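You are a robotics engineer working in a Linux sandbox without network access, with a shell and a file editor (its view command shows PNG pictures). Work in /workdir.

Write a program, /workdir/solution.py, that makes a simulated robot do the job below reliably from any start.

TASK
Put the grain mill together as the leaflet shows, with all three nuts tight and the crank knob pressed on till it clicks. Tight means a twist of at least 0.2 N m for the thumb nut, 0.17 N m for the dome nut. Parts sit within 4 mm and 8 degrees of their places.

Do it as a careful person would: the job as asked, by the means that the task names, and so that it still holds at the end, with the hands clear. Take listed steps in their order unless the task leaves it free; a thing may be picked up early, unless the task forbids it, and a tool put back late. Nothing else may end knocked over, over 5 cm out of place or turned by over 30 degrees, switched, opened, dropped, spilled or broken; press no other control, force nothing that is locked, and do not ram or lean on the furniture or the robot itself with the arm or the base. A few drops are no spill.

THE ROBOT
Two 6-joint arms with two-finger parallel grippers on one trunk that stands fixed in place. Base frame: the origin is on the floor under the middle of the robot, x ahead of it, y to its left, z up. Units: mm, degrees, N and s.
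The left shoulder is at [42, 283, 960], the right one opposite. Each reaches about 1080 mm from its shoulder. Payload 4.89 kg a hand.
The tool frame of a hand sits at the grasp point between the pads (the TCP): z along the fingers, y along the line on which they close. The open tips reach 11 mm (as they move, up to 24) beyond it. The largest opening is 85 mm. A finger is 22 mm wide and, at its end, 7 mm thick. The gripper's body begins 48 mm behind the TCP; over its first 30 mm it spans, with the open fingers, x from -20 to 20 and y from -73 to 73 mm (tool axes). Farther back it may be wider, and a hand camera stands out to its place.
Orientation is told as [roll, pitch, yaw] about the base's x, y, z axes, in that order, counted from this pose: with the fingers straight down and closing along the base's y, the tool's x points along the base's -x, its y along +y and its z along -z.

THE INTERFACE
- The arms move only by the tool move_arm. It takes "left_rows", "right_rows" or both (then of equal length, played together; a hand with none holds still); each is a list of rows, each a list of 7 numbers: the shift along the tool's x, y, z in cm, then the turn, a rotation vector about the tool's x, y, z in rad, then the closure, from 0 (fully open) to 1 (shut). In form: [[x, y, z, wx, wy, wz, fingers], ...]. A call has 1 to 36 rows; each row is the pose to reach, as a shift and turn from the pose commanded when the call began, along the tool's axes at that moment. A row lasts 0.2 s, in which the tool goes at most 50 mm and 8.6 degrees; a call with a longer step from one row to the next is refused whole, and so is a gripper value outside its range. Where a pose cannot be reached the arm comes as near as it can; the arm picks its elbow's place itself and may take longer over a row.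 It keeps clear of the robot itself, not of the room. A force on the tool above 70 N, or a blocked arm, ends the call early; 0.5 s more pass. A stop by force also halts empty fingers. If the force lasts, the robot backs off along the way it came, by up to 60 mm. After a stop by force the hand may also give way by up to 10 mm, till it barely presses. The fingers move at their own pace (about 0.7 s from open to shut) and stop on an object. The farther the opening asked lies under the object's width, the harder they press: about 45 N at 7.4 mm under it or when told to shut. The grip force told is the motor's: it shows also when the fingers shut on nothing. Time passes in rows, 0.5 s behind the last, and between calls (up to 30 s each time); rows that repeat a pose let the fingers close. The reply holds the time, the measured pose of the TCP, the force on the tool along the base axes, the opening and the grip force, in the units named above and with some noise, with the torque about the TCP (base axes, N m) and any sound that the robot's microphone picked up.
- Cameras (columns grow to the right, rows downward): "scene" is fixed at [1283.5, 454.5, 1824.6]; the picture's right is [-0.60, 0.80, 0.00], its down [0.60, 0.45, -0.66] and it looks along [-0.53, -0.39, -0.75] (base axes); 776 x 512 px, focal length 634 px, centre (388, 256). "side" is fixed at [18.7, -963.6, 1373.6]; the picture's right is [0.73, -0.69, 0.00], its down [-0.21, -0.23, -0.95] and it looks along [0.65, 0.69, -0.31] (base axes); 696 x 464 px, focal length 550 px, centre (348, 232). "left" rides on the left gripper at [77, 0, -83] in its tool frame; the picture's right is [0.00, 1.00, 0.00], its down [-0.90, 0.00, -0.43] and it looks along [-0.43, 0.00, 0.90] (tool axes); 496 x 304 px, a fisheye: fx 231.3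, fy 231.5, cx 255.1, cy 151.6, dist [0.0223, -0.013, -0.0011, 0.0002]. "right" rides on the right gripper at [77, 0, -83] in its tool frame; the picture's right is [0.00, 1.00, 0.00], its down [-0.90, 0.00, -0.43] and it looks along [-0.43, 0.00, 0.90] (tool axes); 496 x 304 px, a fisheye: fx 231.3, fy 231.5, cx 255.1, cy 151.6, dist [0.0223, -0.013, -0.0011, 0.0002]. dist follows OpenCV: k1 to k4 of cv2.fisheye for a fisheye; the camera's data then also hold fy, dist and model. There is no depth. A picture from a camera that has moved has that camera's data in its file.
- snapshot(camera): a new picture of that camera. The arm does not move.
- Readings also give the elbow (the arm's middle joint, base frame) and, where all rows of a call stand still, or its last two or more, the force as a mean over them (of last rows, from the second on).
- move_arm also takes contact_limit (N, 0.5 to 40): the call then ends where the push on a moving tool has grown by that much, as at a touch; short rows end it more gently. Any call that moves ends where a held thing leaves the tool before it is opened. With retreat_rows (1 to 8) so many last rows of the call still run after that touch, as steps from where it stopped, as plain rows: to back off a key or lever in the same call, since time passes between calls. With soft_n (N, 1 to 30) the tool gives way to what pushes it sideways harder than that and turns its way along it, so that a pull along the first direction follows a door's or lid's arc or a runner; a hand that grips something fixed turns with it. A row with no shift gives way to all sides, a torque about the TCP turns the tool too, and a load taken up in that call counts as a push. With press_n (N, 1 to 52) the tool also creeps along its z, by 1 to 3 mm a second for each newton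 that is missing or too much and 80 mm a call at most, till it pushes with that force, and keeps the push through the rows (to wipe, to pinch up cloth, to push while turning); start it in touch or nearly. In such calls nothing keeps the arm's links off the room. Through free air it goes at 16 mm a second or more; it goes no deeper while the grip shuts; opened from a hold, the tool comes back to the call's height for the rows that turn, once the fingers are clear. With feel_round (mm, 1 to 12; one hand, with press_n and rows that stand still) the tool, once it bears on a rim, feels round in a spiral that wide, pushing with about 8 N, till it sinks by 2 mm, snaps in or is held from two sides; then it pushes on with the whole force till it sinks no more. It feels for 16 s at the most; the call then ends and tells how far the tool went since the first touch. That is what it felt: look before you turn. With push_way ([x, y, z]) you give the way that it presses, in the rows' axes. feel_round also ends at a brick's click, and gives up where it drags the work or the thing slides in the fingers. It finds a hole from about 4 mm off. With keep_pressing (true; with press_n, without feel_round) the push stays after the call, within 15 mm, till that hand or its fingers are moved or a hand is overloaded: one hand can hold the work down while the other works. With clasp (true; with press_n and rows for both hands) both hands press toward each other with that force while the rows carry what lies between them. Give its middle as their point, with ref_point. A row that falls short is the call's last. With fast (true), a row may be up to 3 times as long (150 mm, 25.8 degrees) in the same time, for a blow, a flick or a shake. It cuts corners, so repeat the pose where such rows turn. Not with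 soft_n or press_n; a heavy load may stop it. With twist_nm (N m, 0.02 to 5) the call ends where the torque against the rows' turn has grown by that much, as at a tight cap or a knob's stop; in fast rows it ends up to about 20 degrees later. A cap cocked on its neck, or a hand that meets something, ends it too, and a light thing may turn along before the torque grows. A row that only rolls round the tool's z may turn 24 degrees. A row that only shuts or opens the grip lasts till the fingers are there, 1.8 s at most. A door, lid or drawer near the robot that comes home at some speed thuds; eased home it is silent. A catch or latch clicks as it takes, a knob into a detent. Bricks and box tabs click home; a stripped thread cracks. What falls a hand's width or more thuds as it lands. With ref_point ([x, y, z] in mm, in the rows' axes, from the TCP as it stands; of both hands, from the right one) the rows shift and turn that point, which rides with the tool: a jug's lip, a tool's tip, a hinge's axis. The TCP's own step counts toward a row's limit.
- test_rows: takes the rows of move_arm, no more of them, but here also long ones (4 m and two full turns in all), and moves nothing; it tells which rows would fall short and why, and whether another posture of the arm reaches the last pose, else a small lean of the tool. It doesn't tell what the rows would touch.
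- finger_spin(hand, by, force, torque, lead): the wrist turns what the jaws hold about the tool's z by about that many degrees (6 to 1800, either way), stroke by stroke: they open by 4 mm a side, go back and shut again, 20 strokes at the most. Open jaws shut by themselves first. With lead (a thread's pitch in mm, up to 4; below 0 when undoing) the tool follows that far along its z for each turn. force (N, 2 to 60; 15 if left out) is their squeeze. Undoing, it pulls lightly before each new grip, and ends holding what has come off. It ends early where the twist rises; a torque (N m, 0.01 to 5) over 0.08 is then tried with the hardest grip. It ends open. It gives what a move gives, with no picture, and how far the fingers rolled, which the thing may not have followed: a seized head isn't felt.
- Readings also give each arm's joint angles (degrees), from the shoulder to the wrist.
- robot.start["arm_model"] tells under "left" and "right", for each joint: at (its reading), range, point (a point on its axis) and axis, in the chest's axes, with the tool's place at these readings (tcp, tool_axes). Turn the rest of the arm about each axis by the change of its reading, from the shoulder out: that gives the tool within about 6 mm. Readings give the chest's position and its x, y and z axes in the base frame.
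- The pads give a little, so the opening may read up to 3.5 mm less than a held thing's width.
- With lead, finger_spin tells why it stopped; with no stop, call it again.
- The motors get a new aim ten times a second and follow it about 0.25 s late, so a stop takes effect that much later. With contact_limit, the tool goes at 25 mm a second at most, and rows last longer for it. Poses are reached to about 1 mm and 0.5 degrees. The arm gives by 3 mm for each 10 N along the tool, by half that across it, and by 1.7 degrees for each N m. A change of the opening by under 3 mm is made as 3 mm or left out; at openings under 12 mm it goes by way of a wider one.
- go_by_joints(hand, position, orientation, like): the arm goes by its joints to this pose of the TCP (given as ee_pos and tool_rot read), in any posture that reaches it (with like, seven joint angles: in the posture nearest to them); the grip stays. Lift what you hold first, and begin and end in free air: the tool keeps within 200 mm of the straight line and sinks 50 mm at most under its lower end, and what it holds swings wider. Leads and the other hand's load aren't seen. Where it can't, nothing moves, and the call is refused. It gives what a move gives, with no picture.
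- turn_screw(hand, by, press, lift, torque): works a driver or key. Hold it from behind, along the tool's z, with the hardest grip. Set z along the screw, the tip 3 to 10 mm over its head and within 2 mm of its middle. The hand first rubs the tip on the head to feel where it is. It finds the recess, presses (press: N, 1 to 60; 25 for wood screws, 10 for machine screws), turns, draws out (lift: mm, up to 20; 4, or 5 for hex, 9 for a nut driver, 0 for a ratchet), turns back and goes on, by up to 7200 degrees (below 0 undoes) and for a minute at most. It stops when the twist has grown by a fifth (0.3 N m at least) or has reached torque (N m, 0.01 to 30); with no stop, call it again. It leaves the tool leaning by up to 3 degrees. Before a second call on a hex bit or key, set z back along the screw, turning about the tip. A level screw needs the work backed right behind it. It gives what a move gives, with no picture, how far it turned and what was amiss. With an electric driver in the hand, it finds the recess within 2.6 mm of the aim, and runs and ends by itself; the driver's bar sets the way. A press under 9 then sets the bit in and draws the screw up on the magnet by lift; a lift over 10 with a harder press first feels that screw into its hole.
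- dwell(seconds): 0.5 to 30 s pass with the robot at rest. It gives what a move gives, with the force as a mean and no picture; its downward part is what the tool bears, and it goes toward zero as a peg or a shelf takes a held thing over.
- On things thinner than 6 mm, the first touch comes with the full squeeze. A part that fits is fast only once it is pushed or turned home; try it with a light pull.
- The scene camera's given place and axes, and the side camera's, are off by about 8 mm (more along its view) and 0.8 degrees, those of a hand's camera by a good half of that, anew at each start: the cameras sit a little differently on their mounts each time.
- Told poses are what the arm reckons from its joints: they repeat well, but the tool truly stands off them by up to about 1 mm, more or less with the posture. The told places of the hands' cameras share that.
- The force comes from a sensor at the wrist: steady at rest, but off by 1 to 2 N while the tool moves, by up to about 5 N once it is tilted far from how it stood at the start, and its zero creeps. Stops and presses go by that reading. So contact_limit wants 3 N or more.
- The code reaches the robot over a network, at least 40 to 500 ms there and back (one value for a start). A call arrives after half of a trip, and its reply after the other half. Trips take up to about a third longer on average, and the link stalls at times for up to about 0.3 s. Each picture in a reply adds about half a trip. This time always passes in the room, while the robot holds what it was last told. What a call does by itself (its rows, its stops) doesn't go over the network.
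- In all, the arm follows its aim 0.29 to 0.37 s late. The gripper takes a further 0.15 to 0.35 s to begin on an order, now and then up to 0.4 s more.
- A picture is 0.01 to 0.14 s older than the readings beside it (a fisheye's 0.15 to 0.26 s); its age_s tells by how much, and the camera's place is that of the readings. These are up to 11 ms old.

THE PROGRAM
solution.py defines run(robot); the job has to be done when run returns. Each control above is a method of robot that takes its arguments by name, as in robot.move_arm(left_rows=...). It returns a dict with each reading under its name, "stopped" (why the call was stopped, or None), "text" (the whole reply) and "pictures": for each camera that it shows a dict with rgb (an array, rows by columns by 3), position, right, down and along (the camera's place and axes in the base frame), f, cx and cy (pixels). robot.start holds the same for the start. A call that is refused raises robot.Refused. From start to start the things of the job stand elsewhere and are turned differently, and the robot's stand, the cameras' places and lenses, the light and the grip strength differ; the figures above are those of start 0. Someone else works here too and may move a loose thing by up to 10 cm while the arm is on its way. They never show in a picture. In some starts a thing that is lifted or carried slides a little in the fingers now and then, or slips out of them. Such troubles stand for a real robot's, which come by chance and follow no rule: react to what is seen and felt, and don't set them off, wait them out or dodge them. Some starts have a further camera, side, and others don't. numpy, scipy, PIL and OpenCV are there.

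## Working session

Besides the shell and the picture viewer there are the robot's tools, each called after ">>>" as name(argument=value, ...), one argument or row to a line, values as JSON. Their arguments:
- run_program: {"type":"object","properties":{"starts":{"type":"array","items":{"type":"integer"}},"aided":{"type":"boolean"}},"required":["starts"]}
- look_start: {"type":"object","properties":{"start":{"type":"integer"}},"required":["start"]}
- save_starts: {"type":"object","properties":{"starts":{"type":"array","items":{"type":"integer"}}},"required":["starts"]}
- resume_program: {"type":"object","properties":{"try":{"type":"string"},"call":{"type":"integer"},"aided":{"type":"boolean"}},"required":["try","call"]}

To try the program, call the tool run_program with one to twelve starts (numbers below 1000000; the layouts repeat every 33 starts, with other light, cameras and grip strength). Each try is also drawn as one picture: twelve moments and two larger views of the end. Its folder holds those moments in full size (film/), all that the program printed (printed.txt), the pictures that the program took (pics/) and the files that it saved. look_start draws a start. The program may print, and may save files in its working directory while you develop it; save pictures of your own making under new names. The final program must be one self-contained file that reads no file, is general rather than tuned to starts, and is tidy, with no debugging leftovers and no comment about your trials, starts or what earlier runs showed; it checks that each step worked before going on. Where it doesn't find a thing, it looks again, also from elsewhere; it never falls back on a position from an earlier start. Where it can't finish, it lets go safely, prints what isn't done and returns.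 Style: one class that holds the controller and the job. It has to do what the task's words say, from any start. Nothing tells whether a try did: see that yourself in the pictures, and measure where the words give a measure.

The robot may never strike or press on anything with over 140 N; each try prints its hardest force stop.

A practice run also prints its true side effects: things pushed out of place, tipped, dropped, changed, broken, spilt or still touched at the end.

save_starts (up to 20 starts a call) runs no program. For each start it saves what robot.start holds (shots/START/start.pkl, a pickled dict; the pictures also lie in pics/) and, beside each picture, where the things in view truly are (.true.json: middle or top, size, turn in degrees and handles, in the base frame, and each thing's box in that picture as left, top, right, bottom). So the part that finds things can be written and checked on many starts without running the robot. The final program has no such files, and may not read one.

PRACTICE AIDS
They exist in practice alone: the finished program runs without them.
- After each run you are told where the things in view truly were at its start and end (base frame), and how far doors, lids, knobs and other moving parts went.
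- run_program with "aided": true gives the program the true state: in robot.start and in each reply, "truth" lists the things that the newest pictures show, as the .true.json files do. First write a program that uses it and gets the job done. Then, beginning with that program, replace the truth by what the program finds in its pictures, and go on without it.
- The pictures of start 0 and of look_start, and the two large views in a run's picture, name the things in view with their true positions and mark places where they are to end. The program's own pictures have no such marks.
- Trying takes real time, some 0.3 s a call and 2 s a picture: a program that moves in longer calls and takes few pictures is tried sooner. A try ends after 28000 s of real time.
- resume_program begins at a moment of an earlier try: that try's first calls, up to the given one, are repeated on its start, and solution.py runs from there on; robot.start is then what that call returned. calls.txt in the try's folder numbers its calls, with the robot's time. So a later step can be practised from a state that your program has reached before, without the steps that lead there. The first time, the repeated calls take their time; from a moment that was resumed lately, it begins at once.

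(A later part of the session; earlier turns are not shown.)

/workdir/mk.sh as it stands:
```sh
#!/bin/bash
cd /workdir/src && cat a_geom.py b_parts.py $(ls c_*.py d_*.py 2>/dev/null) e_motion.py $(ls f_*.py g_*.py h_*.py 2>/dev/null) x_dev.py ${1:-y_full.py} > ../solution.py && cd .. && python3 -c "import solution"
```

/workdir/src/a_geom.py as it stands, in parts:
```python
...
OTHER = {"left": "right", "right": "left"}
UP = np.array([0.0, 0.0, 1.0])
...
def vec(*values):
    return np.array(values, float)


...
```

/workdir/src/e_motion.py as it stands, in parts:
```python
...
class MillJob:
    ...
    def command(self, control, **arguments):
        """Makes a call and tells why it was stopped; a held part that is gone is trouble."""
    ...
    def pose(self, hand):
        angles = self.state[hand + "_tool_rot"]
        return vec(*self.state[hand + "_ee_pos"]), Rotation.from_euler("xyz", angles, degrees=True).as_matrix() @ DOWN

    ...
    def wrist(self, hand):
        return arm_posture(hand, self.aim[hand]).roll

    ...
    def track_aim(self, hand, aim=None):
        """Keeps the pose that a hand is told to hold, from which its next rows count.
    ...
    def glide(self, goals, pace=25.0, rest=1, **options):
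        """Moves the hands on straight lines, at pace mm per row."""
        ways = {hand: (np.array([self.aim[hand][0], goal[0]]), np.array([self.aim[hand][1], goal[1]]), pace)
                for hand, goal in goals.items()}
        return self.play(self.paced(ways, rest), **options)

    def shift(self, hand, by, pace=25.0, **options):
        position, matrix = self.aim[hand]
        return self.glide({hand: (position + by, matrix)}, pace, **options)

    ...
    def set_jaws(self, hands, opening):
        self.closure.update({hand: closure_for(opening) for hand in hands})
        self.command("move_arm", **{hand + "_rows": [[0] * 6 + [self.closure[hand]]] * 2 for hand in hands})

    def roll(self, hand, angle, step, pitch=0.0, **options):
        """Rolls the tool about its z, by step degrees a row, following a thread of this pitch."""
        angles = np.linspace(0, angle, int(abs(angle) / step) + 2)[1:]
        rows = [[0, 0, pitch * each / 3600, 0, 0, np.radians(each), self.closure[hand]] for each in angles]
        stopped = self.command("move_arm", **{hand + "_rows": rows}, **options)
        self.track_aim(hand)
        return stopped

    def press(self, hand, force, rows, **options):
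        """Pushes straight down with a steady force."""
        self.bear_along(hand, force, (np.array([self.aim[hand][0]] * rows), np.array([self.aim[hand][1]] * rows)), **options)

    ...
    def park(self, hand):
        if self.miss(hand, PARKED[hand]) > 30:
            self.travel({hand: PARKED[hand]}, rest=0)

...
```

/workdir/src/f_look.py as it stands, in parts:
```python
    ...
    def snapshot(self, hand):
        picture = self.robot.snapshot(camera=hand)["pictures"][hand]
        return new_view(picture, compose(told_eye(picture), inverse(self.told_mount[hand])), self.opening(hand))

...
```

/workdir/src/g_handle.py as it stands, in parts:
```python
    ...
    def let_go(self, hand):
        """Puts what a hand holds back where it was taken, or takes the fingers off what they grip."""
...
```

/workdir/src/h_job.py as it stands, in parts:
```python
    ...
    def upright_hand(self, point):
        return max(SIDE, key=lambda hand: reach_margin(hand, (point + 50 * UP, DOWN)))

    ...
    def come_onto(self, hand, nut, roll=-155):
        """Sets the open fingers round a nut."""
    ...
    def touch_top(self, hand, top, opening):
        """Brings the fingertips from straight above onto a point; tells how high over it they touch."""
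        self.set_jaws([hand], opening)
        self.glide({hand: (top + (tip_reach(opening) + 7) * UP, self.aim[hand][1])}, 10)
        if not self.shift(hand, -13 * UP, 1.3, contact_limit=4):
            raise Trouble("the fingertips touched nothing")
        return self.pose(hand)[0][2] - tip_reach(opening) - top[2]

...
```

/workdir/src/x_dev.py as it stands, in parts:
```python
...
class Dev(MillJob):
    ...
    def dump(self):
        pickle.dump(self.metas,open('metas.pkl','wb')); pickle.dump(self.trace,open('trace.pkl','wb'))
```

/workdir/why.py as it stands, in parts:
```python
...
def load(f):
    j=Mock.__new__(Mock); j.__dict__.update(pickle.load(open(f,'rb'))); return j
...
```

```bash
cd /workdir && grep -l "finger_spin" runs/0{08,09,1?,2[0-3]}_*/calls.txt; for r in $(grep -l "finger_spin" runs/0{08,09,1?,2[0-3]}_*/calls.txt | head -4); do d=$(dirname $r); echo "== $d"; grep -n finger_spin $r | cut -c1-200 | head -5; done; for r in 013 014 015; do echo == $r; tail -25 runs/${r}_*/printed.txt | cut -c1-220; done
```

```text
runs/012_start9/calls.txt
runs/013_start9/calls.txt
runs/014_start9/calls.txt
runs/015_start9/calls.txt
runs/016_start9/calls.txt
runs/017_start9/calls.txt
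runs/018_start9/calls.txt
runs/019_start9/calls.txt
runs/020_start9/calls.txt
runs/021_start9/calls.txt
runs/022_start9/calls.txt
== runs/012_start9
109:109 277.2 s finger_spin
111:111 306.4 s finger_spin
113:113 371.2 s finger_spin
115:115 433.2 s finger_spin
== runs/013_start9
109:109 277.2 s finger_spin
111:111 306.4 s finger_spin
113:113 371.2 s finger_spin
115:115 433.2 s finger_spin
== runs/014_start9
109:109 277.2 s finger_spin
111:111 306.4 s finger_spin
113:113 371.2 s finger_spin
115:115 433.2 s finger_spin
131:131 464.2 s finger_spin
== runs/015_start9
109:109 277.2 s finger_spin
111:111 306.4 s finger_spin
113:113 371.2 s finger_spin
115:115 433.2 s finger_spin
== 013
back 435.9 q7 -18.1 z 1130.8 F [0.2, -0.1, 0.3] Mz -0.02 op 39.6 0.0 
zero 437.4 q7 -18.0 z 1130.8 F [0.3, -0.1, 0.4] Mz -0.03 op 39.6 0.1 
grip 439.2 q7 -18.0 z 1130.8 F [0.4, -0.6, 0.7] Mz 0.0 op 26.0 20.3 
 441.0 q7 -14.3 z 1130.8 F [0.4, 0.0, 0.0] Mz 0.07 op 26.0 21.4 
 442.7 q7 -10.3 z 1130.8 F [0.0, -0.4, -0.1] Mz 0.08 op 26.0 20.7 
 444.4 q7 -6.4 z 1130.8 F [-0.3, 0.6, 0.1] Mz 0.1 op 26.0 21.0 
 446.2 q7 -2.5 z 1130.8 F [-0.3, 0.8, -0.2] Mz 0.1 op 26.0 21.2 
 447.9 q7 1.5 z 1130.8 F [-0.2, -1.0, 0.3] Mz 0.08 op 26.0 21.2 
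 449.7 q7 5.5 z 1130.8 F [0.5, 0.3, 0.3] Mz 0.09 op 26.0 21.0 
 451.4 q7 9.4 z 1130.8 F [-0.7, 0.4, -0.5] Mz 0.11 op 26.0 21.0 
 453.2 q7 13.6 z 1130.8 F [0.7, 0.2, -0.1] Mz 0.11 op 26.0 21.1 
 454.9 q7 17.5 z 1130.7 F [-0.4, 0.2, -0.4] Mz 0.09 op 26.0 20.5 
 456.7 q7 21.7 z 1130.7 F [-0.1, 0.4, 0.2] Mz 0.09 op 26.0 21.4 
  truth first thumb nut ([-4.0, -63.0, 192.0], [185.0, 200.0], -27.0, 0)
  truth second thumb nut ([-44.0, -310.0, 15.0], [8.0, 23.0], -90.0, 0)
more 459.6 q7 61.5 z 1130.7 F [-0.2, 0.5, 0.0] Mz 0.09 op 26.0 20.6 
  truth first thumb nut ([-4.0, -63.0, 192.0], [185.0, 200.0], -30.0, 0)
  truth second thumb nut ([-44.0, -310.0, 15.0], [8.0, 23.0], -90.0, 0)
open 461.2 q7 62.1 z 1130.8 F [-0.4, 0.0, 0.1] Mz -0.03 op 40.5 0.0 
== 014
grip q7 -118.1 z 216.1 F [-1.2, -0.7, 0.7] Mz -0.02 op 26.0 20.8  
tw0.1 q7 -116.8 z 216.1 F [0.1, 0.7, 0.2] Mz -0.16 op 26.0 20.6 STOP 3 (right hand): the torque grew by the amount asked; the commanded pose is now the measured one 
tw0.14 q7 -114.5 z 216.1 F [0.2, 0.3, 0.4] Mz -0.16 op 26.0 21.1 STOP 3 (right hand): the torque grew by the amount asked; the commanded pose is now the measured one 
tw0.18 q7 -111.0 z 216.1 F [-0.5, 0.1, 0.0] Mz -0.15 op 26.0 20.7 STOP 4 (right hand): the torque grew by the amount asked; the commanded pose is now the measured one 
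   nuts [(-10.0, 185.0)] [('body', -93.0, [668.0, -83.0])]
fast q7 -51.6 z 216.1 F [0.6, 0.3, -0.2] Mz 0.16 op 26.0 20.9  
   nuts [(-20.0, 185.0)] [('body', -93.0, [668.0, -83.0])]
dwell q7 -51.4 z 216.2 F [0.4, 0.8, -0.1] Mz 0.03 op 26.0 20.7  
push q7 -51.4 z 216.1 F [0.5, 0.4, 2.5] Mz 0.02 op 26.0 20.8  
push q7 -51.4 z 216.1 F [-0.4, 0.3, 6.8] Mz 0.01 op 26.0 20.9  
push q7 -51.4 z 216.1 F [-0.3, 0.3, 8.3] Mz -0.02 op 26.0 20.8  
open q7 -51.4 z 216.1 F [-0.1, 0.0, 0.0] Mz -0.03 op 39.6 0.0  
spin60 q7 148.5 z 216.1 F [-0.2, -0.1, -0.2] Mz 0.0 op 39.6 0.0  fingers rolled: 200.0 | strokes: 2
   nuts [(-38.0, 185.0)] [('body', -93.0, [668.0, -84.0])]
spin60 q7 -11.9 z 216.5 F [-0.5, 0.0, 0.1] Mz -0.03 op 39.6 0.0  fingers rolled: 200.0 | strokes: 3
   nuts [(-50.0, 185.0)] [('body', -94.0, [668.0, -84.0])]
== 015
0.16 3 1.9000000000000057 -0.17 stopped in row 3 (
0.18 3 6.599999999999994 -0.09 stopped in row 3 (
0.2 3 35.599999999999994 0.13 
0.2 15 24.400000000000006 -0.13 stopped in row 3 (
0.23 15 179.6 0.14 
   nuts [(-33.0, 185.0)] [('body', -93.0, [668.0, -83.0])]
above q7 -110.3 z 231.7 F [0.0, -0.2, 0.1] Mz -0.02 op 12.3 0.0  
touch q7 -110.3 z 223.5 F [-0.4, 0.1, 1.2] Mz -0.03 op 12.3 0.1 STOP 11 (r 
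press20 q7 -110.3 z 223.3 F [-0.3, -0.6, 19.4] Mz -0.01 op 12.3 0.0  
roll q7 -70.5 z 223.3 F [4.2, 4.1, 20.2] Mz 0.1 op 13.6 0.9  
   nuts [(-35.0, 185.0)] [('body', -93.0, [668.0, -83.0])]
press35 q7 -70.3 z 223.1 F [2.7, 3.4, 34.4] Mz 0.04 op 14.1 1.9  
roll q7 -30.9 z 223.3 F [13.2, 5.1, 35.5] Mz 0.21 op 14.3 1.8  
   nuts [(-47.0, 185.0)] [('body', -93.0, [668.0, -83.0])]
press50 q7 -30.6 z 223.2 F [11.9, 5.5, 49.3] Mz 0.07 op 14.7 3.4  
roll q7 9.0 z 223.1 F [19.5, -3.4, 49.6] Mz 0.31 op 15.2 4.0  
   nuts [(-59.0, 185.0)] [('body', -94.0, [668.0, -83.0])]
up q7 9.5 z 223.5 F [1.0, -0.5, 0.5] Mz -0.01 op 12.8 0.3 STOP 4 (right hand): the held thing left the tool; the commanded pose is now the measured one 
   nuts [(-59.0, 185.0)] [('body', -94.0, [667.0, -84.0])]
```

```bash
cd /workdir && for r in 016 017 018 019; do echo == $r; grep -v "^  truth\|^$" runs/${r}_*/printed.txt | tail -42 | cut -c1-170; done
```

```text
== 016
second thumb nut right lean 0 score -19.4 cpu 0.0
   op 26.0 20.6
#158 t511 touch [4.4, 61.9, 195.2] F [-0.6, 0.5, 0.5] M [0.0, 0.13, -0.01] op 26.0 20.5 STOP 11 (right hand): th 
first q7 159.6 z 223.8 F [-1.6, -1.0, 1.2] Mz -0.02 op 26.0 21.0  
  st 0 524.6 [-0.2, -0.4, 0.0] [0.9, 3.5, 0.6] 0.0 26.0 20.0 161 222.3 
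  st 1 534.5 [-0.7, 1.0, 2.3] [0.1, 1.1, 3.2] -0.01 26.0 20.2 160 221.5 
  st 2 545.6 [-0.3, 0.2, -0.5] [-0.4, 0.2, 0.1] 0.02 26.0 19.9 160 220.1 
  st 3 556.8 [2.0, 3.7, 0.1] [0.9, 2.3, 0.8] 0.05 26.0 20.8 160 218.9 
  st 4 567.2 [-0.6, 0.0, -0.2] [-1.0, 0.5, 0.6] -0.11 26.0 20.4 52 217.7 stopped in row 12 
   nuts [(-60.0, 185.0), (36.0, 187.0)] [('body', -95.0, [667.0, -83.0])]
touch q7 -0.1 z 225.6 F [-0.1, -0.1, 1.0] Mz -0.02 op 0.0 10.9 STOP 13 (r 
roll q7 29.5 z 225.2 F [1.7, -0.2, 47.0] Mz 0.05 op 0.0 11.0  
   nuts [(-60.0, 185.0), (7.0, 187.0)] [('body', -95.0, [667.0, -83.0])]
roll q7 59.4 z 225.3 F [2.1, -0.8, 49.0] Mz 0.06 op 0.0 11.2  
   nuts [(-59.0, 185.0), (-23.0, 187.0)] [('body', -95.0, [667.0, -83.0])]
roll q7 89.6 z 225.2 F [0.9, 0.1, 47.1] Mz 0.06 op 0.0 11.0  
   nuts [(-59.0, 185.0), (-53.0, 187.0)] [('body', -95.0, [667.0, -83.0])]
  cp nuts 186
bushing right lean 0 score -20.6 cpu 0.0
   op 23.1 20.2
  cp bushing 192
#195 t618 seat [0.1, -0.2, 176.8] F [-0.8, -0.1, 0.7] M [0.0, -0.1, -0.02] op 23.1 21.4 STOP 13 (right hand): th 
  cp bushing_done 199
collar right lean 0 score -24.4 cpu 0.0
   op 19.1 20.6
  cp collar 204
#207 t643 seat [0.2, -0.2, 195.8] F [-0.5, -0.5, 1.3] M [0.08, -0.07, -0.03] op 19.1 20.7 STOP 13 (right hand): th 
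  cp collar_done 211
== 017
  st 0 668.7 [-0.4, 2.2, 0.6] [-0.1, 4.1, 0.1] 0.08 26.0 20.8 160 214.2 
  st 1 677.4 [1.9, 2.9, 0.0] [-0.3, 0.7, 0.4] -0.1 26.0 20.5 -75 213.9 stopped in row 5 (
   nuts [(-59.0, 185.0), (-69.0, 186.0)] [('body', -95.0, [668.0, -83.0])]
again q7 -40.4 z 213.8 F [-0.3, 0.6, 0.5] Mz 0.1 op 26.0 19.9  
   nuts [(-59.0, 185.0), (-128.0, 185.0)] [('body', -95.0, [668.0, -83.0])]
touch q7 -99.7 z 223.8 F [-0.7, -0.3, 1.5] Mz -0.03 op 0.0 17.0 STOP 11 (r 
roll q7 -60.0 z 223.4 F [-0.5, 2.4, 49.9] Mz 0.1 op 0.0 11.6  
   nuts [(-59.0, 185.0), (-167.0, 185.0)] [('body', -95.0, [668.0, -83.0])]
roll q7 -20.2 z 223.3 F [1.6, 1.1, 50.9] Mz 0.13 op 0.0 11.0  
   nuts [(-59.0, 185.0), (154.0, 185.0)] [('body', -95.0, [668.0, -83.0])]
roll q7 19.6 z 223.2 F [-0.7, -2.1, 49.9] Mz 0.17 op 0.0 10.7  
   nuts [(-59.0, 185.0), (119.0, 185.0)] [('body', -95.0, [668.0, -83.0])]
  cp nuts 239
crank right lean 15 score -21.2 cpu 0.0
   op 22.0 20.9
  cp crank 245
#247 t735 seat [-4.4, -44.7, 215.7] F [-0.8, -0.2, 1.9] M [-0.02, -0.07, -0.05] op 22.0 21.8 STOP 10 (right hand): th 
  cp crank_done 251
dome nut right lean 0 score -21.7 cpu 0.0
   op 24.0 21.0
  cp dome 257
#258 t756 touch [-0.2, -0.1, 229.3] F [-0.4, -0.5, 0.8] M [0.05, -0.12, -0.03] op 24.0 20.3 STOP 16 (right hand): th 
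first q7 159.5 z 256.5 F [-0.6, -0.6, 2.8] Mz -0.01 op 24.0 21.1  
   nuts [(-59.0, 185.0), (119.0, 185.0), (-141.0, 229.0)] [('body', -95.0, [668.0, -83.0]), ('crank', -108.0, [653.0, -127.0])]
  st 0 767.3 [-0.6, -0.6, 0.2] [-1.6, -0.3, 1.0] -0.01 24.0 20.4 160 255.0 
   nuts [(-59.0, 185.0), (119.0, 185.0), (-100.0, 229.0)] [('body', -95.0, [668.0, -83.0]), ('crank', 151.0, [627.0, -60.0])]
  st 0 777.6 [-0.1, 0.7, -0.5] [0.1, 0.0, 2.4] -0.01 24.0 20.2 160 254.1 
   nuts [(-59.0, 185.0), (119.0, 185.0), (-59.0, 228.0)] [('body', -95.0, [668.0, -83.0]), ('crank', 119.0, [645.0, -42.0])]
  cp end 266
== 018
#268 t783 pre [631.7, 84.4, 1173.4] F [0.0, 1.2, -0.4] M [-0.18, -0.04, 0.04] op 0.0 17.2  
#269 t787 stop [646.4, 16.1, 1142.9] F [-0.2, 1.1, 0.3] M [-0.1, -0.03, 0.08] op 0.0 17.1  
1.7291072807003585
  st 0 796.8 [-0.8, -0.5, 0.3] [-0.8, -0.4, 0.4] -0.01 24.0 20.0 160 253.0 
  st 1 806.5 [-0.5, -0.4, 0.3] [-0.8, -0.1, -0.3] 0.01 24.0 20.8 160 251.4 
   nuts [(-59.0, 185.0), (119.0, 185.0), (23.0, 226.0)] [('body', -95.0, [668.0, -83.0]), ('crank', 116.0, [648.0, -41.0])]
  st 0 816.3 [-0.6, 0.4, 0.2] [-0.4, -0.1, -0.5] 0.0 24.0 20.2 160 250.8 
  st 1 826.2 [-0.5, -0.5, 0.1] [-0.8, -0.8, -0.2] 0.0 24.0 20.3 160 250.2 
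   nuts [(-59.0, 185.0), (119.0, 185.0), (109.0, 224.0)] [('body', -95.0, [668.0, -83.0]), ('crank', 117.0, [647.0, -42.0])]
  st 0 836.0 [0.1, -0.2, -0.2] [-0.3, 0.2, 0.1] 0.01 24.0 20.2 160 249.4 
  st 1 843.8 [-0.3, -0.8, 0.1] [-0.7, 0.3, 0.7] -0.04 24.0 20.6 -60 248.6 stopped in row 6 (
   nuts [(-59.0, 185.0), (119.0, 185.0), (74.0, 223.0)] [('body', -95.0, [668.0, -83.0]), ('crank', 129.0, [638.0, -48.0])]
hard q7 -30.5 z 248.5 F [-0.3, -0.5, 0.1] Mz 0.14 op 24.0 21.3  
   L [1.9 1.5 1. ]
   nuts [(-59.0, 185.0), (119.0, 185.0), (57.0, 223.0)] [('body', -95.0, [668.0, -83.0]), ('crank', 117.0, [646.0, -43.0])]
hard q7 -30.1 z 248.4 F [-1.3, 0.3, 0.4] Mz 0.15 op 24.0 20.9  
   L [1.9 1.5 0.8]
   nuts [(-59.0, 185.0), (119.0, 185.0), (55.0, 223.0)] [('body', -95.0, [668.0, -83.0]), ('crank', 117.0, [646.0, -43.0])]
hard q7 -30.4 z 248.1 F [-1.9, 0.6, 0.4] Mz 0.13 op 24.0 21.1  
   L [1.8 1.3 1.2]
   nuts [(-59.0, 185.0), (119.0, 185.0), (54.0, 223.0)] [('body', -95.0, [667.0, -83.0]), ('crank', 117.0, [646.0, -42.0])]
hard q7 -30.3 z 248.6 F [-2.1, 0.3, 0.7] Mz 0.14 op 24.0 21.0  
   L [1.8 0.9 1.9]
   nuts [(-59.0, 185.0), (119.0, 185.0), (54.0, 223.0)] [('body', -95.0, [667.0, -83.0]), ('crank', 117.0, [646.0, -43.0])]
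  cp end 308
== 019
[ 666.9  -82.5 1163.6]
0 0.0 243.6 True
  press q7 -120.1 z 267.3 F [-0.5, -0.9, 43.9] Mz 0.04 op 0.0 10.7  
  roll q7 -80.3 z 267.3 F [0.4, -2.2, 46.3] Mz 0.23 op 0.0 10.6  
   L [2.7 2.7 0.7]
   nuts [(-59.0, 185.0), (119.0, 185.0), (45.0, 223.0)] [('body', -95.0, [667.0, -83.0]), ('crank', 117.0, [646.0, -42.0])]
13 12.8 242.6 True
17 17.2 240.8 True
  press q7 -80.0 z 263.9 F [-0.5, 0.4, 46.0] Mz -0.02 op 18.0 20.8  
  roll q7 -42.2 z 267.4 F [-0.4, 0.3, 9.2] Mz -0.06 op 10.3 7.6 STOP 10 (r 
   L [ 0.5  1.8 -0.2]
   nuts [(-59.0, 185.0), (119.0, 185.0), (9.0, 223.0)] [('body', -95.0, [667.0, -83.0]), ('crank', 118.0, [647.0, -42.0])]
21 20.9 240.2 True
  press q7 -42.3 z 259.5 F [-2.0, -2.3, 46.2] Mz 0.0 op 22.9 20.9  
  roll q7 -35.9 z 260.0 F [-1.2, -0.8, 4.9] Mz -0.03 op 22.4 19.4 STOP 3 (ri 
   L [ 0.3  1.1 -1.1]
   nuts [(-59.0, 185.0), (119.0, 185.0), (3.0, 223.0)] [('body', -95.0, [667.0, -83.0]), ('crank', 119.0, [647.0, -42.0])]
```

```bash
cd /workdir && grep -o "op [0-9.]* [0-9.]* q" runs/02[789]_*/log.txt | awk '$3>15{s[$1]+=$3;n[$1]++}END{for(k in s)print k,s[k]/n[k]}' | sort; cat > src/y_exp.py <<'E'
def run(robot):
    j=Dev(robot); j.load('029_start12',17); nut=j.parts['first thumb nut']; h=j.upright_hand(nut.pose[0])
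    def yaw():
        r=robot.snapshot(camera=h); T=r['truth'] if isinstance(r['truth'],list) else r['truth']['things']
        t=min([t for t in T if 'thumb' in t['name']],key=lambda t:np.linalg.norm(vec(*t['centre'])-nut.pose[0])); return t['yaw']
    def step(a,n=3,**o):
        rows=[[0,0,0,0,0,np.radians(a*(k+1)/n),j.closure[h]] for k in range(n)]
        j.command('move_arm',**{h+'_rows':rows},**o); j.track_aim(h)
        return j.state[h+'_moment'][2]
    def series(tag,a,count,n=3,**o):
        out=[]
        for k in range(count):
            m=step(a,n,**o); out.append(f"{m:.2f}@{yaw():.0f}")
        print(tag,a,'q',round(j.wrist(h)),' '.join(out))
    def press_series(f,a,count):
        top=np.append(j.aim[h][0][:2],nut.pose[0][2]+15); j.set_jaws([h],35); j.glide({h:(top+38*UP,j.aim[h][1])},8); j.roll(h,-np.sign(a)*100-j.wrist(h),22)
        j.touch_top(h,top,0); j.press(h,f,6,keep_pressing=True); print('zero',j.state[h+'_moment'][2])
        series(f'press{f}',a,count,4,press_n=f,keep_pressing=True); j.shift(h,20*UP,6); j.track_aim(h)
    def side(roll):
        j.come_onto(h,nut,roll); print('zero',j.state[h+'_moment'][2],yaw()); j.set_jaws([h],0)
    try:
        j.park(OTHER[h]); side(100); series('side',-12,8); j.let_go(h); j.shift(h,30*UP)
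        press_series(50,-15,8); side(-100); series('side',12,16); series('fast',110,1,5); j.let_go(h); j.shift(h,30*UP)
        press_series(50,10,10)
        press_series(50,-15,8); press_series(50,12,14)
    finally: j.dump()
E
./mk.sh y_exp.py
```

```text
runs/027_start20/log.txt:op 25.7
runs/027_start25/log.txt:op 22.3267
runs/027_start5/log.txt:op 33.2875
runs/027_start9/log.txt:op 20.75
runs/028_start5/log.txt:op 33.8
runs/029_start12/log.txt:op 25.3342
runs/029_start20/log.txt:op 25.6975
runs/029_start29/log.txt:op 23.8
runs/029_start7/log.txt:op 22.0556
```

>>> resume_program(
  try="029_start12",
  call=432,
  aided=true,
)

```text
start 12: the program ran to its end; ended at 1433 s after 181 calls; force stops 0; side effects: mill nut is still touched; picture: runs/030_start12/film.png
truly, at the start (base frame, mm): mill body middle [649.0, -80.0, 1013.0], turned -170.0 degrees; bed stone middle [716.0, 135.0, 933.0], turned -177.0 degrees; mill spring middle [725.0, -390.0, 933.0], turned -90.0 degrees; runner stone middle [592.0, 250.0, 934.0], turned -90.0 degrees; mill spindle middle [710.0, 205.0, 1011.0], turned -90.0 degrees; feed cone middle [725.0, -340.0, 934.0], turned -90.0 degrees; stone casing middle [736.0, 296.0, 948.0], turned -90.0 degrees; grain hopper middle [611.0, 484.0, 951.0], turned 82.0 degrees; mill bridge middle [650.0, -213.0, 938.0], turned 0.0 degrees; bronze bushing middle [613.0, -319.0, 932.0], turned -133.0 degrees; nylon collar middle [553.0, -407.0, 933.0], turned 115.0 degrees; mill crank middle [714.0, -273.0, 944.0], turned 18.0 degrees; flour tray middle [588.0, 113.0, 946.0], turned -11.0 degrees; thumb nut middle [536.0, -294.0, 928.0], turned -91.0 degrees; thumb nut middle [556.0, -361.0, 930.0], turned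 44.0 degrees; dome nut middle [630.0, -277.0, 933.0], turned 92.0 degrees
truly, at the end (base frame, mm): mill body middle [649.0, -71.0, 1013.0], turned -92.0 degrees; bed stone middle [650.0, -71.0, 1000.0], turned 167.0 degrees; mill spring middle [649.0, -72.0, 1000.0], turned -60.0 degrees; runner stone middle [649.0, -71.0, 1021.0], turned -118.0 degrees; mill spindle middle [649.0, -70.0, 1062.0], turned -123.0 degrees; feed cone middle [649.0, -70.0, 1043.0], turned 6.0 degrees; stone casing middle [649.0, -71.0, 1015.0], turned -118.0 degrees; grain hopper middle [648.0, -71.0, 1061.0], turned 30.0 degrees; mill bridge middle [649.0, -71.0, 1095.0], turned 88.0 degrees; bronze bushing middle [649.0, -70.0, 1100.0], turned -106.0 degrees; nylon collar middle [650.0, -70.0, 1120.0], turned 141.0 degrees; mill crank middle [675.0, -31.0, 1140.0], turned 57.0 degrees; flour tray middle [588.0, 113.0, 946.0], turned -11.0 degrees; thumb nut middle [647.0, -133.0, 1107.0], turned 141.0 degrees; thumb nut middle [651.0, -9.0, 1107.0], turned 57.0 degrees; dome nut middle [630.0, -277.0, 933.0], turned 92.0 degrees
zero 0.03 143.0
side -12 q 4 -0.16@144 -0.17@144 -0.19@145 -0.17@145 -0.15@146 -0.15@146 -0.16@147 -0.15@147
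zero 0.02
press50 -15 q -20 -0.12@162 -0.07@177 -0.05@-168 -0.06@-153 -0.04@-138 -0.04@-123 -0.05@-108 -0.04@-93
zero 0.03 -93.0
side 12 q 92 0.05@-105 0.05@-117 0.05@-129 0.07@-141 0.07@-153 0.07@-165 0.09@-177 0.15@171 0.18@159 0.21@154 0.20@153 0.18@153 0.18@152 0.18@152 0.18@151 0.19@151
fast 110 q 175 0.20@149
zero 0.05
press50 10 q -1 0.30@144 0.29@143 0.27@141 0.26@140 0.28@140 0.15@139 0.22@139 0.21@139 0.24@138 0.25@138
zero -0.01
press50 -15 q -20 -0.22@138 -0.26@139 -0.26@140 -0.29@141 -0.18@155 -0.11@170 -0.07@-175 -0.08@-160
zero 0.05
press50 12 q 68 0.09@-172 0.11@176 0.16@164 0.23@153 0.25@146 0.23@145 0.24@145 0.24@144 0.23@144 0.28@143 0.27@143 0.25@142 0.27@142 0.29@141
```

```bash
cd /workdir && cat src/c_see.py | sed -n 1,145p | grep -n "^def \|^[A-Z_]* =" ; sed -n '/^def new_view/,/^def calibrate/p' src/c_see.py | head -70; ls runs/029_start7/pics | head -4; cat why.py | head -30
```

```text
6:EYE = (vec(77, 0, -83), turn((0, -25.46, 0)) @ rot_z(90))
7:SIGHT = vec(-0.37, 0, 0.929)
8:PAD_STRIP = vec(11, 46.7, -26.5)
9:SURVEY_HEIGHT = COUNTER + 250
10:WORK_PLACE = np.array([[580.0, -220], [830, 180]])
11:SURVEY = [{"right": (620, -330, 0), "left": (640, 130, 0)}, {"right": (720, -330, -60), "left": (720, 160, -60)},
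16:def told_eye(picture):
21:def new_view(picture, tool, opening):
27:def seen_from(eye, points):
31:def to_pixels(lens, eye, points):
39:def sample(image, pixels, mode=cv2.INTER_LINEAR):
44:def blur(image, sigma):
48:def clear_of(view, mount, balls, margin=1.0):
59:def half_height(profile, peak, step):
67:def pad_marks(views, mount):
89:def speckle_pairs(views, mount, level, reach):
115:def calibrate(views):
def new_view(picture, tool, opening):
    lens = Record(focal=vec(picture["f"], picture["fy"]), centre=vec(picture["cx"], picture["cy"]),
                  bend=np.append(picture["dist"][::-1], 1))
    return Record(rgb=np.asarray(picture["rgb"], np.float32), lens=lens, tool=tool, opening=opening)


def seen_from(eye, points):
    return (points - eye[0]) @ eye[1]


def to_pixels(lens, eye, points):
    local = seen_from(eye, points)
    aside = np.hypot(local[..., 0], local[..., 1]) + 1e-9
    angle = np.arctan2(aside, local[..., 2])
    bent = np.where(angle < 1.4, angle * np.polyval(lens.bend, angle ** 2), 9)
    return local[..., :2] * (bent / aside)[..., None] * lens.focal + lens.centre


def sample(image, pixels, mode=cv2.INTER_LINEAR):
    """The image's values at a table of pixel places; zero outside it."""
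    return cv2.remap(image, pixels.astype(np.float32), None, mode)


def blur(image, sigma):
    return cv2.GaussianBlur(image, (0, 0), sigma)


def clear_of(view, mount, balls, margin=1.0):
    """Marks the pixels that are not covered by these balls of the tool frame."""
    mask = np.zeros(view.rgb.shape[:2], np.uint8)
    mask[2:-2, 2:-2] = 1
    balls = balls[seen_from(mount, balls[:, :3])[:, 2] > 25]
    radii = view.lens.focal[0] * (balls[:, 3] + margin) / np.linalg.norm(balls[:, :3] - mount[0], axis=1)
    for centre, radius in zip(to_pixels(view.lens, mount, balls[:, :3]), radii):
        cv2.circle(mask, tuple(np.rint(centre).astype(int).tolist()), int(radius + 1), 0, -1)
    return mask


def half_height(profile, peak, step):
    """Where a ridge of the profile has fallen halfway, on one side of its peak."""
    flank = profile[peak::step][:25]
    middle = (flank[0] + flank[8:].min()) / 2
    k = max(int((flank < middle).argmax()), 1)
    return peak + step * (k - (middle - flank[k]) / max(flank[k - 1] - flank[k], 1e-6))


def pad_marks(views, mount):
    """Rays to the bright sides of the open pads, each with the tool axis and value it has to meet."""
    grey = np.median([view.rgb.mean(2) for view in views], 0).astype(np.float32)
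    strip = np.zeros((160, 45), np.float32)
    strip[15:, 10:35] = 1
    marks = []
    for side in (-1, 1):
        def place(row, column):
            return np.stack([PAD_STRIP[0] + 0 * row, side * (28 + column / 5), row / 5 - 44], -1)

        flat = sample(grey, to_pixels(views[0].lens, mount, place(*np.mgrid[:340, :200])), cv2.INTER_CUBIC)
        match = cv2.matchTemplate(flat[10:, 10:-10], strip, cv2.TM_CCOEFF_NORMED)
        row, column = np.array(np.unravel_index(match.argmax(), match.shape)) + (25, 32)
        for at in (row + 25, row + 110):
            profile = flat[at - 15:at + 15].mean(0)
            middle = (half_height(profile, column, 1) + half_height(profile, column, -1)) / 2
            marks.append((seen_from(mount, place(at, middle)), 1, side * PAD_STRIP[1]))
        end = half_height(flat[:, column - 4:column + 5].mean(1), row + 10, -1)
        marks.append((seen_from(mount, place(end, column)), 2, PAD_STRIP[2]))
    return marks


def speckle_pairs(views, mount, level, reach):
    """Spots of the counter found in two views each: both views' numbers and both rays."""
000_left.json
000_left.png
000_right.json
000_right.png
from mock import *
import glob
def load(f):
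    j=Mock.__new__(Mock); j.__dict__.update(pickle.load(open(f,'rb'))); return j
def plan_map(j,name,size=130,sc=1.6):
    p=j.parts[name]; c=point_of(p.pose,p.shape.centre); n=int(2*size*sc); g=np.linspace(size,-size,n)
    P=np.stack([*np.meshgrid(c[0]+g,c[1]+g,indexing='ij'),np.zeros((n,n))],-1).reshape(-1,3)
    B=j.blocks(); B=B[block_offsets(B,c)[0]<200]; a,_=block_offsets(B,P); H=np.where(a<0,B[:,-1]-COUNTER,0).max(1).reshape(n,n)
    im=cv2.applyColorMap((np.sqrt(np.clip(H,0,100)/100)*255).astype(np.uint8),cv2.COLORMAP_TURBO)
    cv2.circle(im,(n//2,n//2),3,(255,255,255),-1); cv2.putText(im,f'{j.st%33} {name} t{slant(p.pose[1]):.0f} {r1(c,0)}',(4,14),0,.45,(255,255,255)); return im
def why(j,name):
    part=j.parts[name]; kind=part.kind; step=STEPS[name]; blocks=j.blocks(without=[name])
    pose=levelled(part.pose) if kind.round else part.pose
    poses=[pose,compose(pose,(kind.height*UP,DOWN))] if kind.reversible else [pose]
    starts,goals=spun(poses,kind.spins),spun([j.seat_of(step)],kind.fits); out=[]
    for grip,hand in product(kind.grips,SIDE):
        takes,puts=compose(starts,grip.pose),compose(raised(goals,grip.drop),grip.pose)
        ok=(abs(takes[1][:,2,1])<.45)&(slant(takes[1]@DOWN)<95); r=[]
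        for P,op,rise,al in((takes,(kind.width,kind.width+8),60,ok),(puts,(kind.width,kind.width+8),step.rise+2,True)):
            reach=np.minimum(reach_margin(hand,P),reach_margin(hand,raised(P,rise))); room=j.room(hand,P,op,blocks)
            v=np.where(al,np.minimum(reach/3+2,room),-99); k=v.argmax(); r.append((round(float(v[k]),1),round(reach[k]),round(float(room[k]),1)))
        out.append((min(r[0][0],r[1][0]),hand[0],round(float(slant(grip.pose[1]@DOWN))),r))
    out.sort(key=lambda o:-o[0]); print(j.st%33,name,'tilt',round(slant(pose[1])),*out[:2])
if __name__=='__main__':
    ims=[]
    for f in sorted(glob.glob('/tmp/fail_*.pkl')):
        j=load(f)
        if 'no room' in j.plans[-1]:
            name=j.plans[-1].split('grip the ')[1].split(' @')[0]; why(j,name); ims.append(plan_map(j,name,110,1.3))
    while len(ims)%5: ims.append(ims[0]*0)
```

```bash
cd /workdir && cat src/d_search.py
```

```text
# ---------------------------------------------------------------- searching

PAINTS = {
    "wood": [(240, 213, 168), (217, 182, 126), (190, 143, 90), (140, 95, 55)],
    "grey stone": [(186, 180, 175), (150, 145, 140)],
    "pale stone": [(236, 223, 205), (220, 202, 178)],
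    "steel": [(232, 230, 227), (185, 181, 176), (145, 140, 133)],
    "red": [(208, 143, 133), (191, 103, 97), (172, 62, 56), (120, 38, 33)],
    "brass": [(253, 253, 210), (248, 235, 115), (247, 239, 188), (222, 199, 110), (185, 148, 62), (138, 100, 35), (100, 70, 20)],
    "copper": [(241, 216, 175), (221, 175, 119), (193, 129, 80), (150, 85, 48), (98, 46, 19)],
    "black": [(85, 83, 85), (60, 59, 60), (40, 39, 39), (20, 19, 19)],
    "white": [(238, 238, 236), (215, 212, 207), (180, 177, 172)],
    "green": [(110, 150, 105), (84, 131, 87), (55, 95, 55)],
    "felt": [(135, 135, 138), (105, 105, 108), (80, 80, 82)],
    "granite": [(120, 100, 85), (88, 74, 63), (55, 47, 42), (40, 31, 25)],
}


def paint_tables():
    """For each paint, how surely each of 32 x 32 x 32 colours is that paint rather than the ground."""
    def tone(rgb):
        red, green, blue = np.moveaxis(np.log(np.asarray(rgb) + 8.0), -1, 0)
        return np.stack([(red + green + blue) / 0.66, (red - green) / 0.065, (green - blue) / 0.09], -1)

    cube = tone(np.moveaxis(np.mgrid[4:256:8, 4:256:8, 4:256:8], 0, -1).reshape(-1, 1, 3))
    likely = {paint: ((1 + ((cube - tone(colours)) ** 2).sum(-1) / 6) ** -4).max(1) for paint, colours in PAINTS.items()}
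    return {paint: (own / (own + 0.04 + likely["granite"] + likely["felt"] * (paint != "felt"))).astype(np.float32)
            for paint, own in likely.items()}


PAINT_TABLES = paint_tables()


def develop(view, mount, balls=None):
    """Adds the camera's true place and the maps that searching and fitting need to a view."""
    view.eye = compose(view.tool, mount)
    view.clear = clear_of(view, mount, gripper_balls(view.opening) if balls is None else balls)
    view.vacant, view.maps = view.clear.copy(), {}
    view.shade = np.sqrt(view.rgb + 10)
    view.colours = ((blur(view.rgb, 0.6) // 8) @ [1024, 32, 1]).astype(np.int16)
    dy, dx = np.gradient(blur(view.shade, 0.6), axis=(0, 1))
    energy = (dx * dx + dy * dy).sum(-1) + 0.5 ** 2
    view.grain = np.dstack([(dy * dy - dx * dx).sum(-1), -2 * (dx * dy).sum(-1)]) / energy[..., None]
    return view


def paint_map(view, paint):
    if paint not in view.maps:
        view.maps[paint] = PAINT_TABLES[paint][view.colours] * view.vacant
    return view.maps[paint]


def soft_grain(view, sigma):
    if sigma not in view.maps:
        view.maps[sigma] = blur(view.grain * view.vacant[..., None], sigma) * max(sigma / 1.2, 1)
    return view.maps[sigma]


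def lit_skin(shape, matrices, eyes):
    """Which skin points face upward and show, for each turn and eye (in the shape's frame)."""
    points = np.broadcast_to(shape.skin[:, 0] + 0.3 * shape.skin[:, 1], (len(eyes), len(shape.skin), 3))
    return (matrices[:, 2] @ shape.skin[:, 1].T > 0.4) & ~hidden(shape, points, eyes)


def paint_score(shape, pose, sights):
    """How well the shape's upper faces have their paints in the views."""
    total = count = 0
    for view, eye in sights:
        lit = lit_skin(shape, pose[1][None], seen_from(pose, eye[0])[None])[0]
        for paint in set(shape.paints[lit]):
            pixels = to_pixels(view.lens, eye, carried(pose, shape.skin[lit & (shape.paints == paint), 0]))[None]
            clear = sample(view.clear, pixels, cv2.INTER_NEAREST) > 0
            total += PAINT_TABLES[paint][sample(view.colours, pixels, cv2.INTER_NEAREST)[clear]].sum()
            count += clear.sum()
    return total / (count + 1)


def match_score(shape, pose, sights):
    return edge_score(shape, pose, sights) * (0.3 + 0.7 * paint_score(shape, pose, sights))


def best_sights(views, spot, size, blocks, count=4):
    """The nearest views in which the spot's surroundings show."""
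    ring = spot + np.vstack([circle(size / 2, 0, 8), [0, 0, 0]])
    rated = []
    for view in views:
        shown = sample(view.clear, to_pixels(view.lens, view.eye, ring)[None], cv2.INTER_NEAREST).mean()
        distance = np.linalg.norm(view.eye[0] - spot)
        line = spot + np.outer(np.arange(size / 2 + 15, distance, 5), unit(view.eye[0] - spot))
        covered = len(line) and (gaps(blocks, line, 0) < 0).sum() > 2
        if shown > 0.4 and not covered and view.eye[0][2] - spot[2] > 0.45 * distance:
            rated.append((distance / shown, len(rated), view))
    return [(view, view.eye) for _, _, view in sorted(rated)[:count]]


def blank_out(mask, view, shape, pose):
    """Clears what a thing covers from a mask of the view."""
    for piece in shape.pieces:
        pixels = to_pixels(view.lens, view.eye, carried(pose, piece.rim))
        pixels = pixels[np.linalg.norm(pixels - view.lens.centre, axis=1) < 400].astype(np.int32)
        if len(pixels) > 2:
            hull = cv2.convexHull(pixels)
            cv2.fillConvexPoly(mask, hull, 0)
            cv2.polylines(mask, [hull], True, 0, 4)


def account_for(views, shape, pose):
    """Takes a thing that has been found out of what is left to search in the views."""
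    for view in views:
        view.maps = {}
        blank_out(view.vacant, view, shape, pose)


def floors_near(look, spot, scene, reach):
    """What a thing may stand on round a spot: its usual floors, then the tops of the mill."""
    aside = block_offsets(scene.ground, spot)[0]
    return [look.floors] + [[top] for top in sorted(set(scene.ground[aside < reach / 2, -1].round())) if top > COUNTER + 60]


def scan(shape, spot, matrices, floors, sights, reach):
    """The best place round the spot for each turn of the shape as it rests on one of the floors, best first."""
    step = np.clip(shape.size / 20, 2, 6)
    offsets = step * np.arange(-(reach // step), reach // step + 1)
    shifts = np.stack(np.meshgrid(offsets, offsets, vec(*floors) - floors[0]), -1).reshape(-1, 3).astype(np.float32)
    origins = spot - matrices @ shape.centre
    origins[:, 2] = floors[0] - (matrices[:, 2] @ shape.cloud.T).min(1)
    edges, paints = np.zeros((2, len(matrices), len(shifts)))

    def spread_out(view, eye, points, chosen):
        turns, picks = np.nonzero(chosen & (np.cumsum(chosen, 1) % (chosen.sum(1, keepdims=True) // 50 + 1) == 0))
        places = origins[turns] + apply(matrices[turns], points[turns, picks])
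        pixels = to_pixels(view.lens, eye, places)
        slopes = np.stack([to_pixels(view.lens, eye, places + axis) - pixels for axis in np.eye(3)], 1)
        share = turns == np.arange(len(matrices))[:, None]
        table = pixels[:, None].astype(np.float32) + shifts @ slopes.astype(np.float32)
        return turns, picks, slopes, table, (share / (share.sum(1, keepdims=True) + 3)).astype(np.float32)

    for view, eye in sights:
        eyes = apply(np.swapaxes(matrices, 1, 2), eye[0] - origins)
        points, directions, shown = outline(shape, eyes)
        turns, picks, slopes, table, share = spread_out(view, eye, points, shown)
        du, dv = unit(np.einsum("ni,nij->nj", apply(matrices[turns], directions[turns, picks]), slopes)).T
        sigma = 0.45 * step * view.lens.focal[0] / np.linalg.norm(eye[0] - spot)
        grain = sample(soft_grain(view, round(2 * sigma + 0.5) / 2), table)
        edges += (share * (du * du - dv * dv)) @ grain[..., 0] + (share * 2 * du * dv) @ grain[..., 1]
        points = np.broadcast_to(shape.skin[:, 0], (len(eyes), len(shape.skin), 3))
        turns, picks, slopes, table, share = spread_out(view, eye, points, lit_skin(shape, matrices, eyes))
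        for paint in set(shape.paints[picks]):
            own = shape.paints[picks] == paint
            paints += share[:, own] @ sample(paint_map(view, paint), table[own], cv2.INTER_NEAREST)
    scores = edges / len(sights) * (0.3 + 0.7 * paints / len(sights))
    return [(scores[k].max(), (origins[k] + shifts[scores[k].argmax()], matrices[k])) for k in np.argsort(-scores.max(1))]


def leanings(*sets):
    """Turns of a round part: for each tilt, so many directions."""
    return turn(np.vstack([circle(tilt, 0, count) for tilt, count in sets]))


def sweep(look, zone, views, scene, count):
    """The likeliest places of a thing in a zone (low and high corner), from a rough scan of its tiles."""
    reach = np.clip(look.shape.size, 26, 45)
    axes = [spaced(vec(low), vec(high), 1.9 * reach)[:, 0] for low, high in zip(*zone)]
    hits, spots = [], []
    for x, y in np.stack(np.meshgrid(*axes), -1).reshape(-1, 2):
        floors = [np.mean(floors) for floors in floors_near(look, vec(x, y, 0), scene, reach)]
        spot = vec(x, y, max(floors) + look.shape.centre[2])
        sights = best_sights(views, spot, 1.5 * reach, scene.screens, 3)
        if sights:
            hits += scan(look.shape, spot, look.few_turns, floors, sights, reach)[:3]
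    for _, pose in sorted(hits, key=lambda hit: -hit[0]):
        spot = pose[0] + pose[1] @ look.shape.centre
        if all(np.linalg.norm((spot - other)[:2]) > look.reach for other in spots):
            spots.append(spot)
    return spots[:count]


def refit(look, pose, sights, scene, spread=2.0, upright=None):
    """Fits a thing that rests on the ground and scores it; it stands upright more likely, and never tilts just a little."""
    shape = look.shape
    upright = slant(pose[1]) < 1 if upright is None else upright
    if upright or not look.tips:
        matrix = rot_z(yaw_of(pose[1]))
        upright, pose = True, (pose[0] + (pose[1] - matrix) @ shape.centre, matrix)
    pose = fit(shape, pose, sights, LEVEL if upright else LOOSE, ground=scene.ground if look.rests else None,
               spreads=(spread, 2.5, 2, 1.5, 1, 1))
    afloat = hover_height(shape, pose, scene.ground) if look.rests else 0
    likely = 1 if upright else 0.92 if slant(pose[1]) > 300 / shape.size else 0.75
    score = match_score(shape, pose, sights) * likely * (0.5 + 0.5 / (1 + (afloat / 4) ** 2))
    return Record(score=score, pose=pose, centre=pose[0] + pose[1] @ shape.centre, sights=sights)


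def search(look, spots, views, scene, reach=None):
    """Fits of a thing round the spots, best first."""
    shape, rough = look.shape, []
    for spot in spots:
        sights = best_sights(views, spot, min(shape.size, 120), scene.screens, look.sights)
        if sights:
            floors = np.concatenate(floors_near(look, spot, scene, look.reach))
            found = scan(shape, spot, look.turns, floors, sights[:look.sights - 1], reach or look.reach)
            upright = [hit for hit in found[4:] if slant(hit[1][1]) < 1][:1]
            rough += [(score * (1 - 0.1 * rank), pose, sights) for rank, (score, pose) in enumerate(upright + found[:4])]
    fits = [refit(look, pose, sights, scene, np.clip(shape.size / 35, 2, 5))
            for _, pose, sights in sorted(rough, key=lambda entry: -entry[0])[:15]]
    fits.sort(key=lambda found: -found.score)
    fits += [refit(look, found.pose, found.sights, scene, 2.5, upright) for found in fits[:3] for upright in (False, True)
             if not upright or 1 < slant(found.pose[1]) < 25]
    return sorted(fits, key=lambda found: -found.score)


def assign(candidates):
    """Gives each named thing one of its fits, no two at one place, so that the scores add up best."""
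    places = []
    for found in sorted((found for fits in candidates.values() for found in fits), key=lambda found: -found.score):
        near = [k for k, place in enumerate(places) if np.linalg.norm((place - found.centre)[:2]) < 16]
        found.place = near[0] if near else len(places)
        places += [] if near else [found.centre]
    names = list(candidates)
    best = {(name, found.place): found for name in names for found in candidates[name][::-1]}
    gains = np.array([[max(best[name, k].score - 0.15, 0) ** 1.5 if (name, k) in best else 0 for k in range(len(places) + 1)]
                      for name in names])
    return {names[i]: best[names[i], k] for i, k in zip(*linear_sum_assignment(-gains)) if gains[i, k] > 0}


def new_look(name, turns, few_turns, floors=(COUNTER, MAT), reach=None, rests=True):
    """How to search for a thing: the turns to try closely and roughly, and what it may stand on."""
    shape = SHAPES[name]
    return Record(shape=shape, least=LEAST_SCORES.get(name, 0.25), turns=turns, few_turns=few_turns, floors=floors, rests=rests, tips=slant(turns).max() > 1,
                  reach=reach or max(shape.size / 5, 8), sights=6 if shape.size > 200 else 4)


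def yaws(step, end=360, start=0):
    return rot_z(np.arange(start, end, step))


LEAST_SCORES = {"spring": 0.17, "thumb nut": 0.19, "spindle": 0.15, "dome nut": 0.21}
FIRM = (0.5, 0.5, 0.03, 0.05, 0.05, 0.05)
LEVEL = (10, 10, 0.5, 0.3, 0.3, 10)
LOOSE = (8, 8, 1, 20, 20, 30)
TUMBLED = leanings((0, 1), (15, 6), (28, 10), (45, 12), (68, 12), (90, 24), (112, 12), (180, 1))
FEW_TUMBLED = leanings((0, 1), (30, 5), (90, 8))
TIPPED = leanings((0, 1), (12, 8), (24, 12))
FEW_TIPPED = leanings((0, 1), (15, 4))
LOOKS = {
    "body": new_look("body", yaws(6), yaws(10, 90), [COUNTER]),
    "tray": new_look("tray", np.vstack([yaws(6), yaws(12) @ rot_y(2)]), yaws(10, 180)),
    "bridge": new_look("bridge", np.vstack([yaws(6, 180), yaws(12) @ rot_y(5)]), yaws(10, 180), (COUNTER, MAT, MAT + 10)),
    "crank": new_look("crank", np.vstack([yaws(8) @ tip for tip in turn([(0, 0, 0), (0, 9, 0), (0, -9, 0), (23, 0, 0), (-23, 0, 0)])]),
                      yaws(12, 180), (COUNTER, MAT, MAT + 10)),
    "spindle": new_look("spindle", yaws(360), yaws(360), [MAT], 20, rests=False),
    "knob": new_look("knob", TUMBLED, leanings((0, 1), (85, 12))),
    **{name: new_look(name, TIPPED, FEW_TIPPED) for name in ("bed stone", "runner stone", "casing", "hopper")},
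    **{name: new_look(name, TUMBLED, FEW_TUMBLED)
       for name in ("spring", "feed cone", "thumb nut", "bushing", "collar", "dome nut")},
    **{name: new_look(name, yaws(3, 19, -18), yaws(5, 11, -10), [COUNTER], 40, rests=False) for name in FIXTURES},
}
LOOKALIKES = [("spring", "collar", "dome nut"), ("bed stone", "runner stone"), ("thumb nut", "bushing")]
BIG_PARTS = ("tray", "hopper", "casing", "runner stone", "bed stone")
LONG_PARTS = ("bridge", "crank", "knob")
SMALL_PARTS = ("spring", "feed cone", "first thumb nut", "second thumb nut", "bushing", "collar", "dome nut")


def sights_of(views):
    return [(view, view.eye) for view in views]


def darkness(view, pose):
    """How bright the body's face is where its opening would be, against the band above; None if it does not show."""
    x, z = np.meshgrid(np.arange(-40.0, 41, 4), np.r_[38:51:3, 58:71:3])
    pixels = to_pixels(view.lens, view.eye, carried(pose, np.stack([x, np.full_like(x, -75), z], -1)))
    if sample(view.clear, pixels, cv2.INTER_NEAREST).mean() < 0.95:
        return None
    grey = sample(view.rgb, pixels).mean((1, 2))
    return grey[:5].mean() / grey[5:].mean()
```

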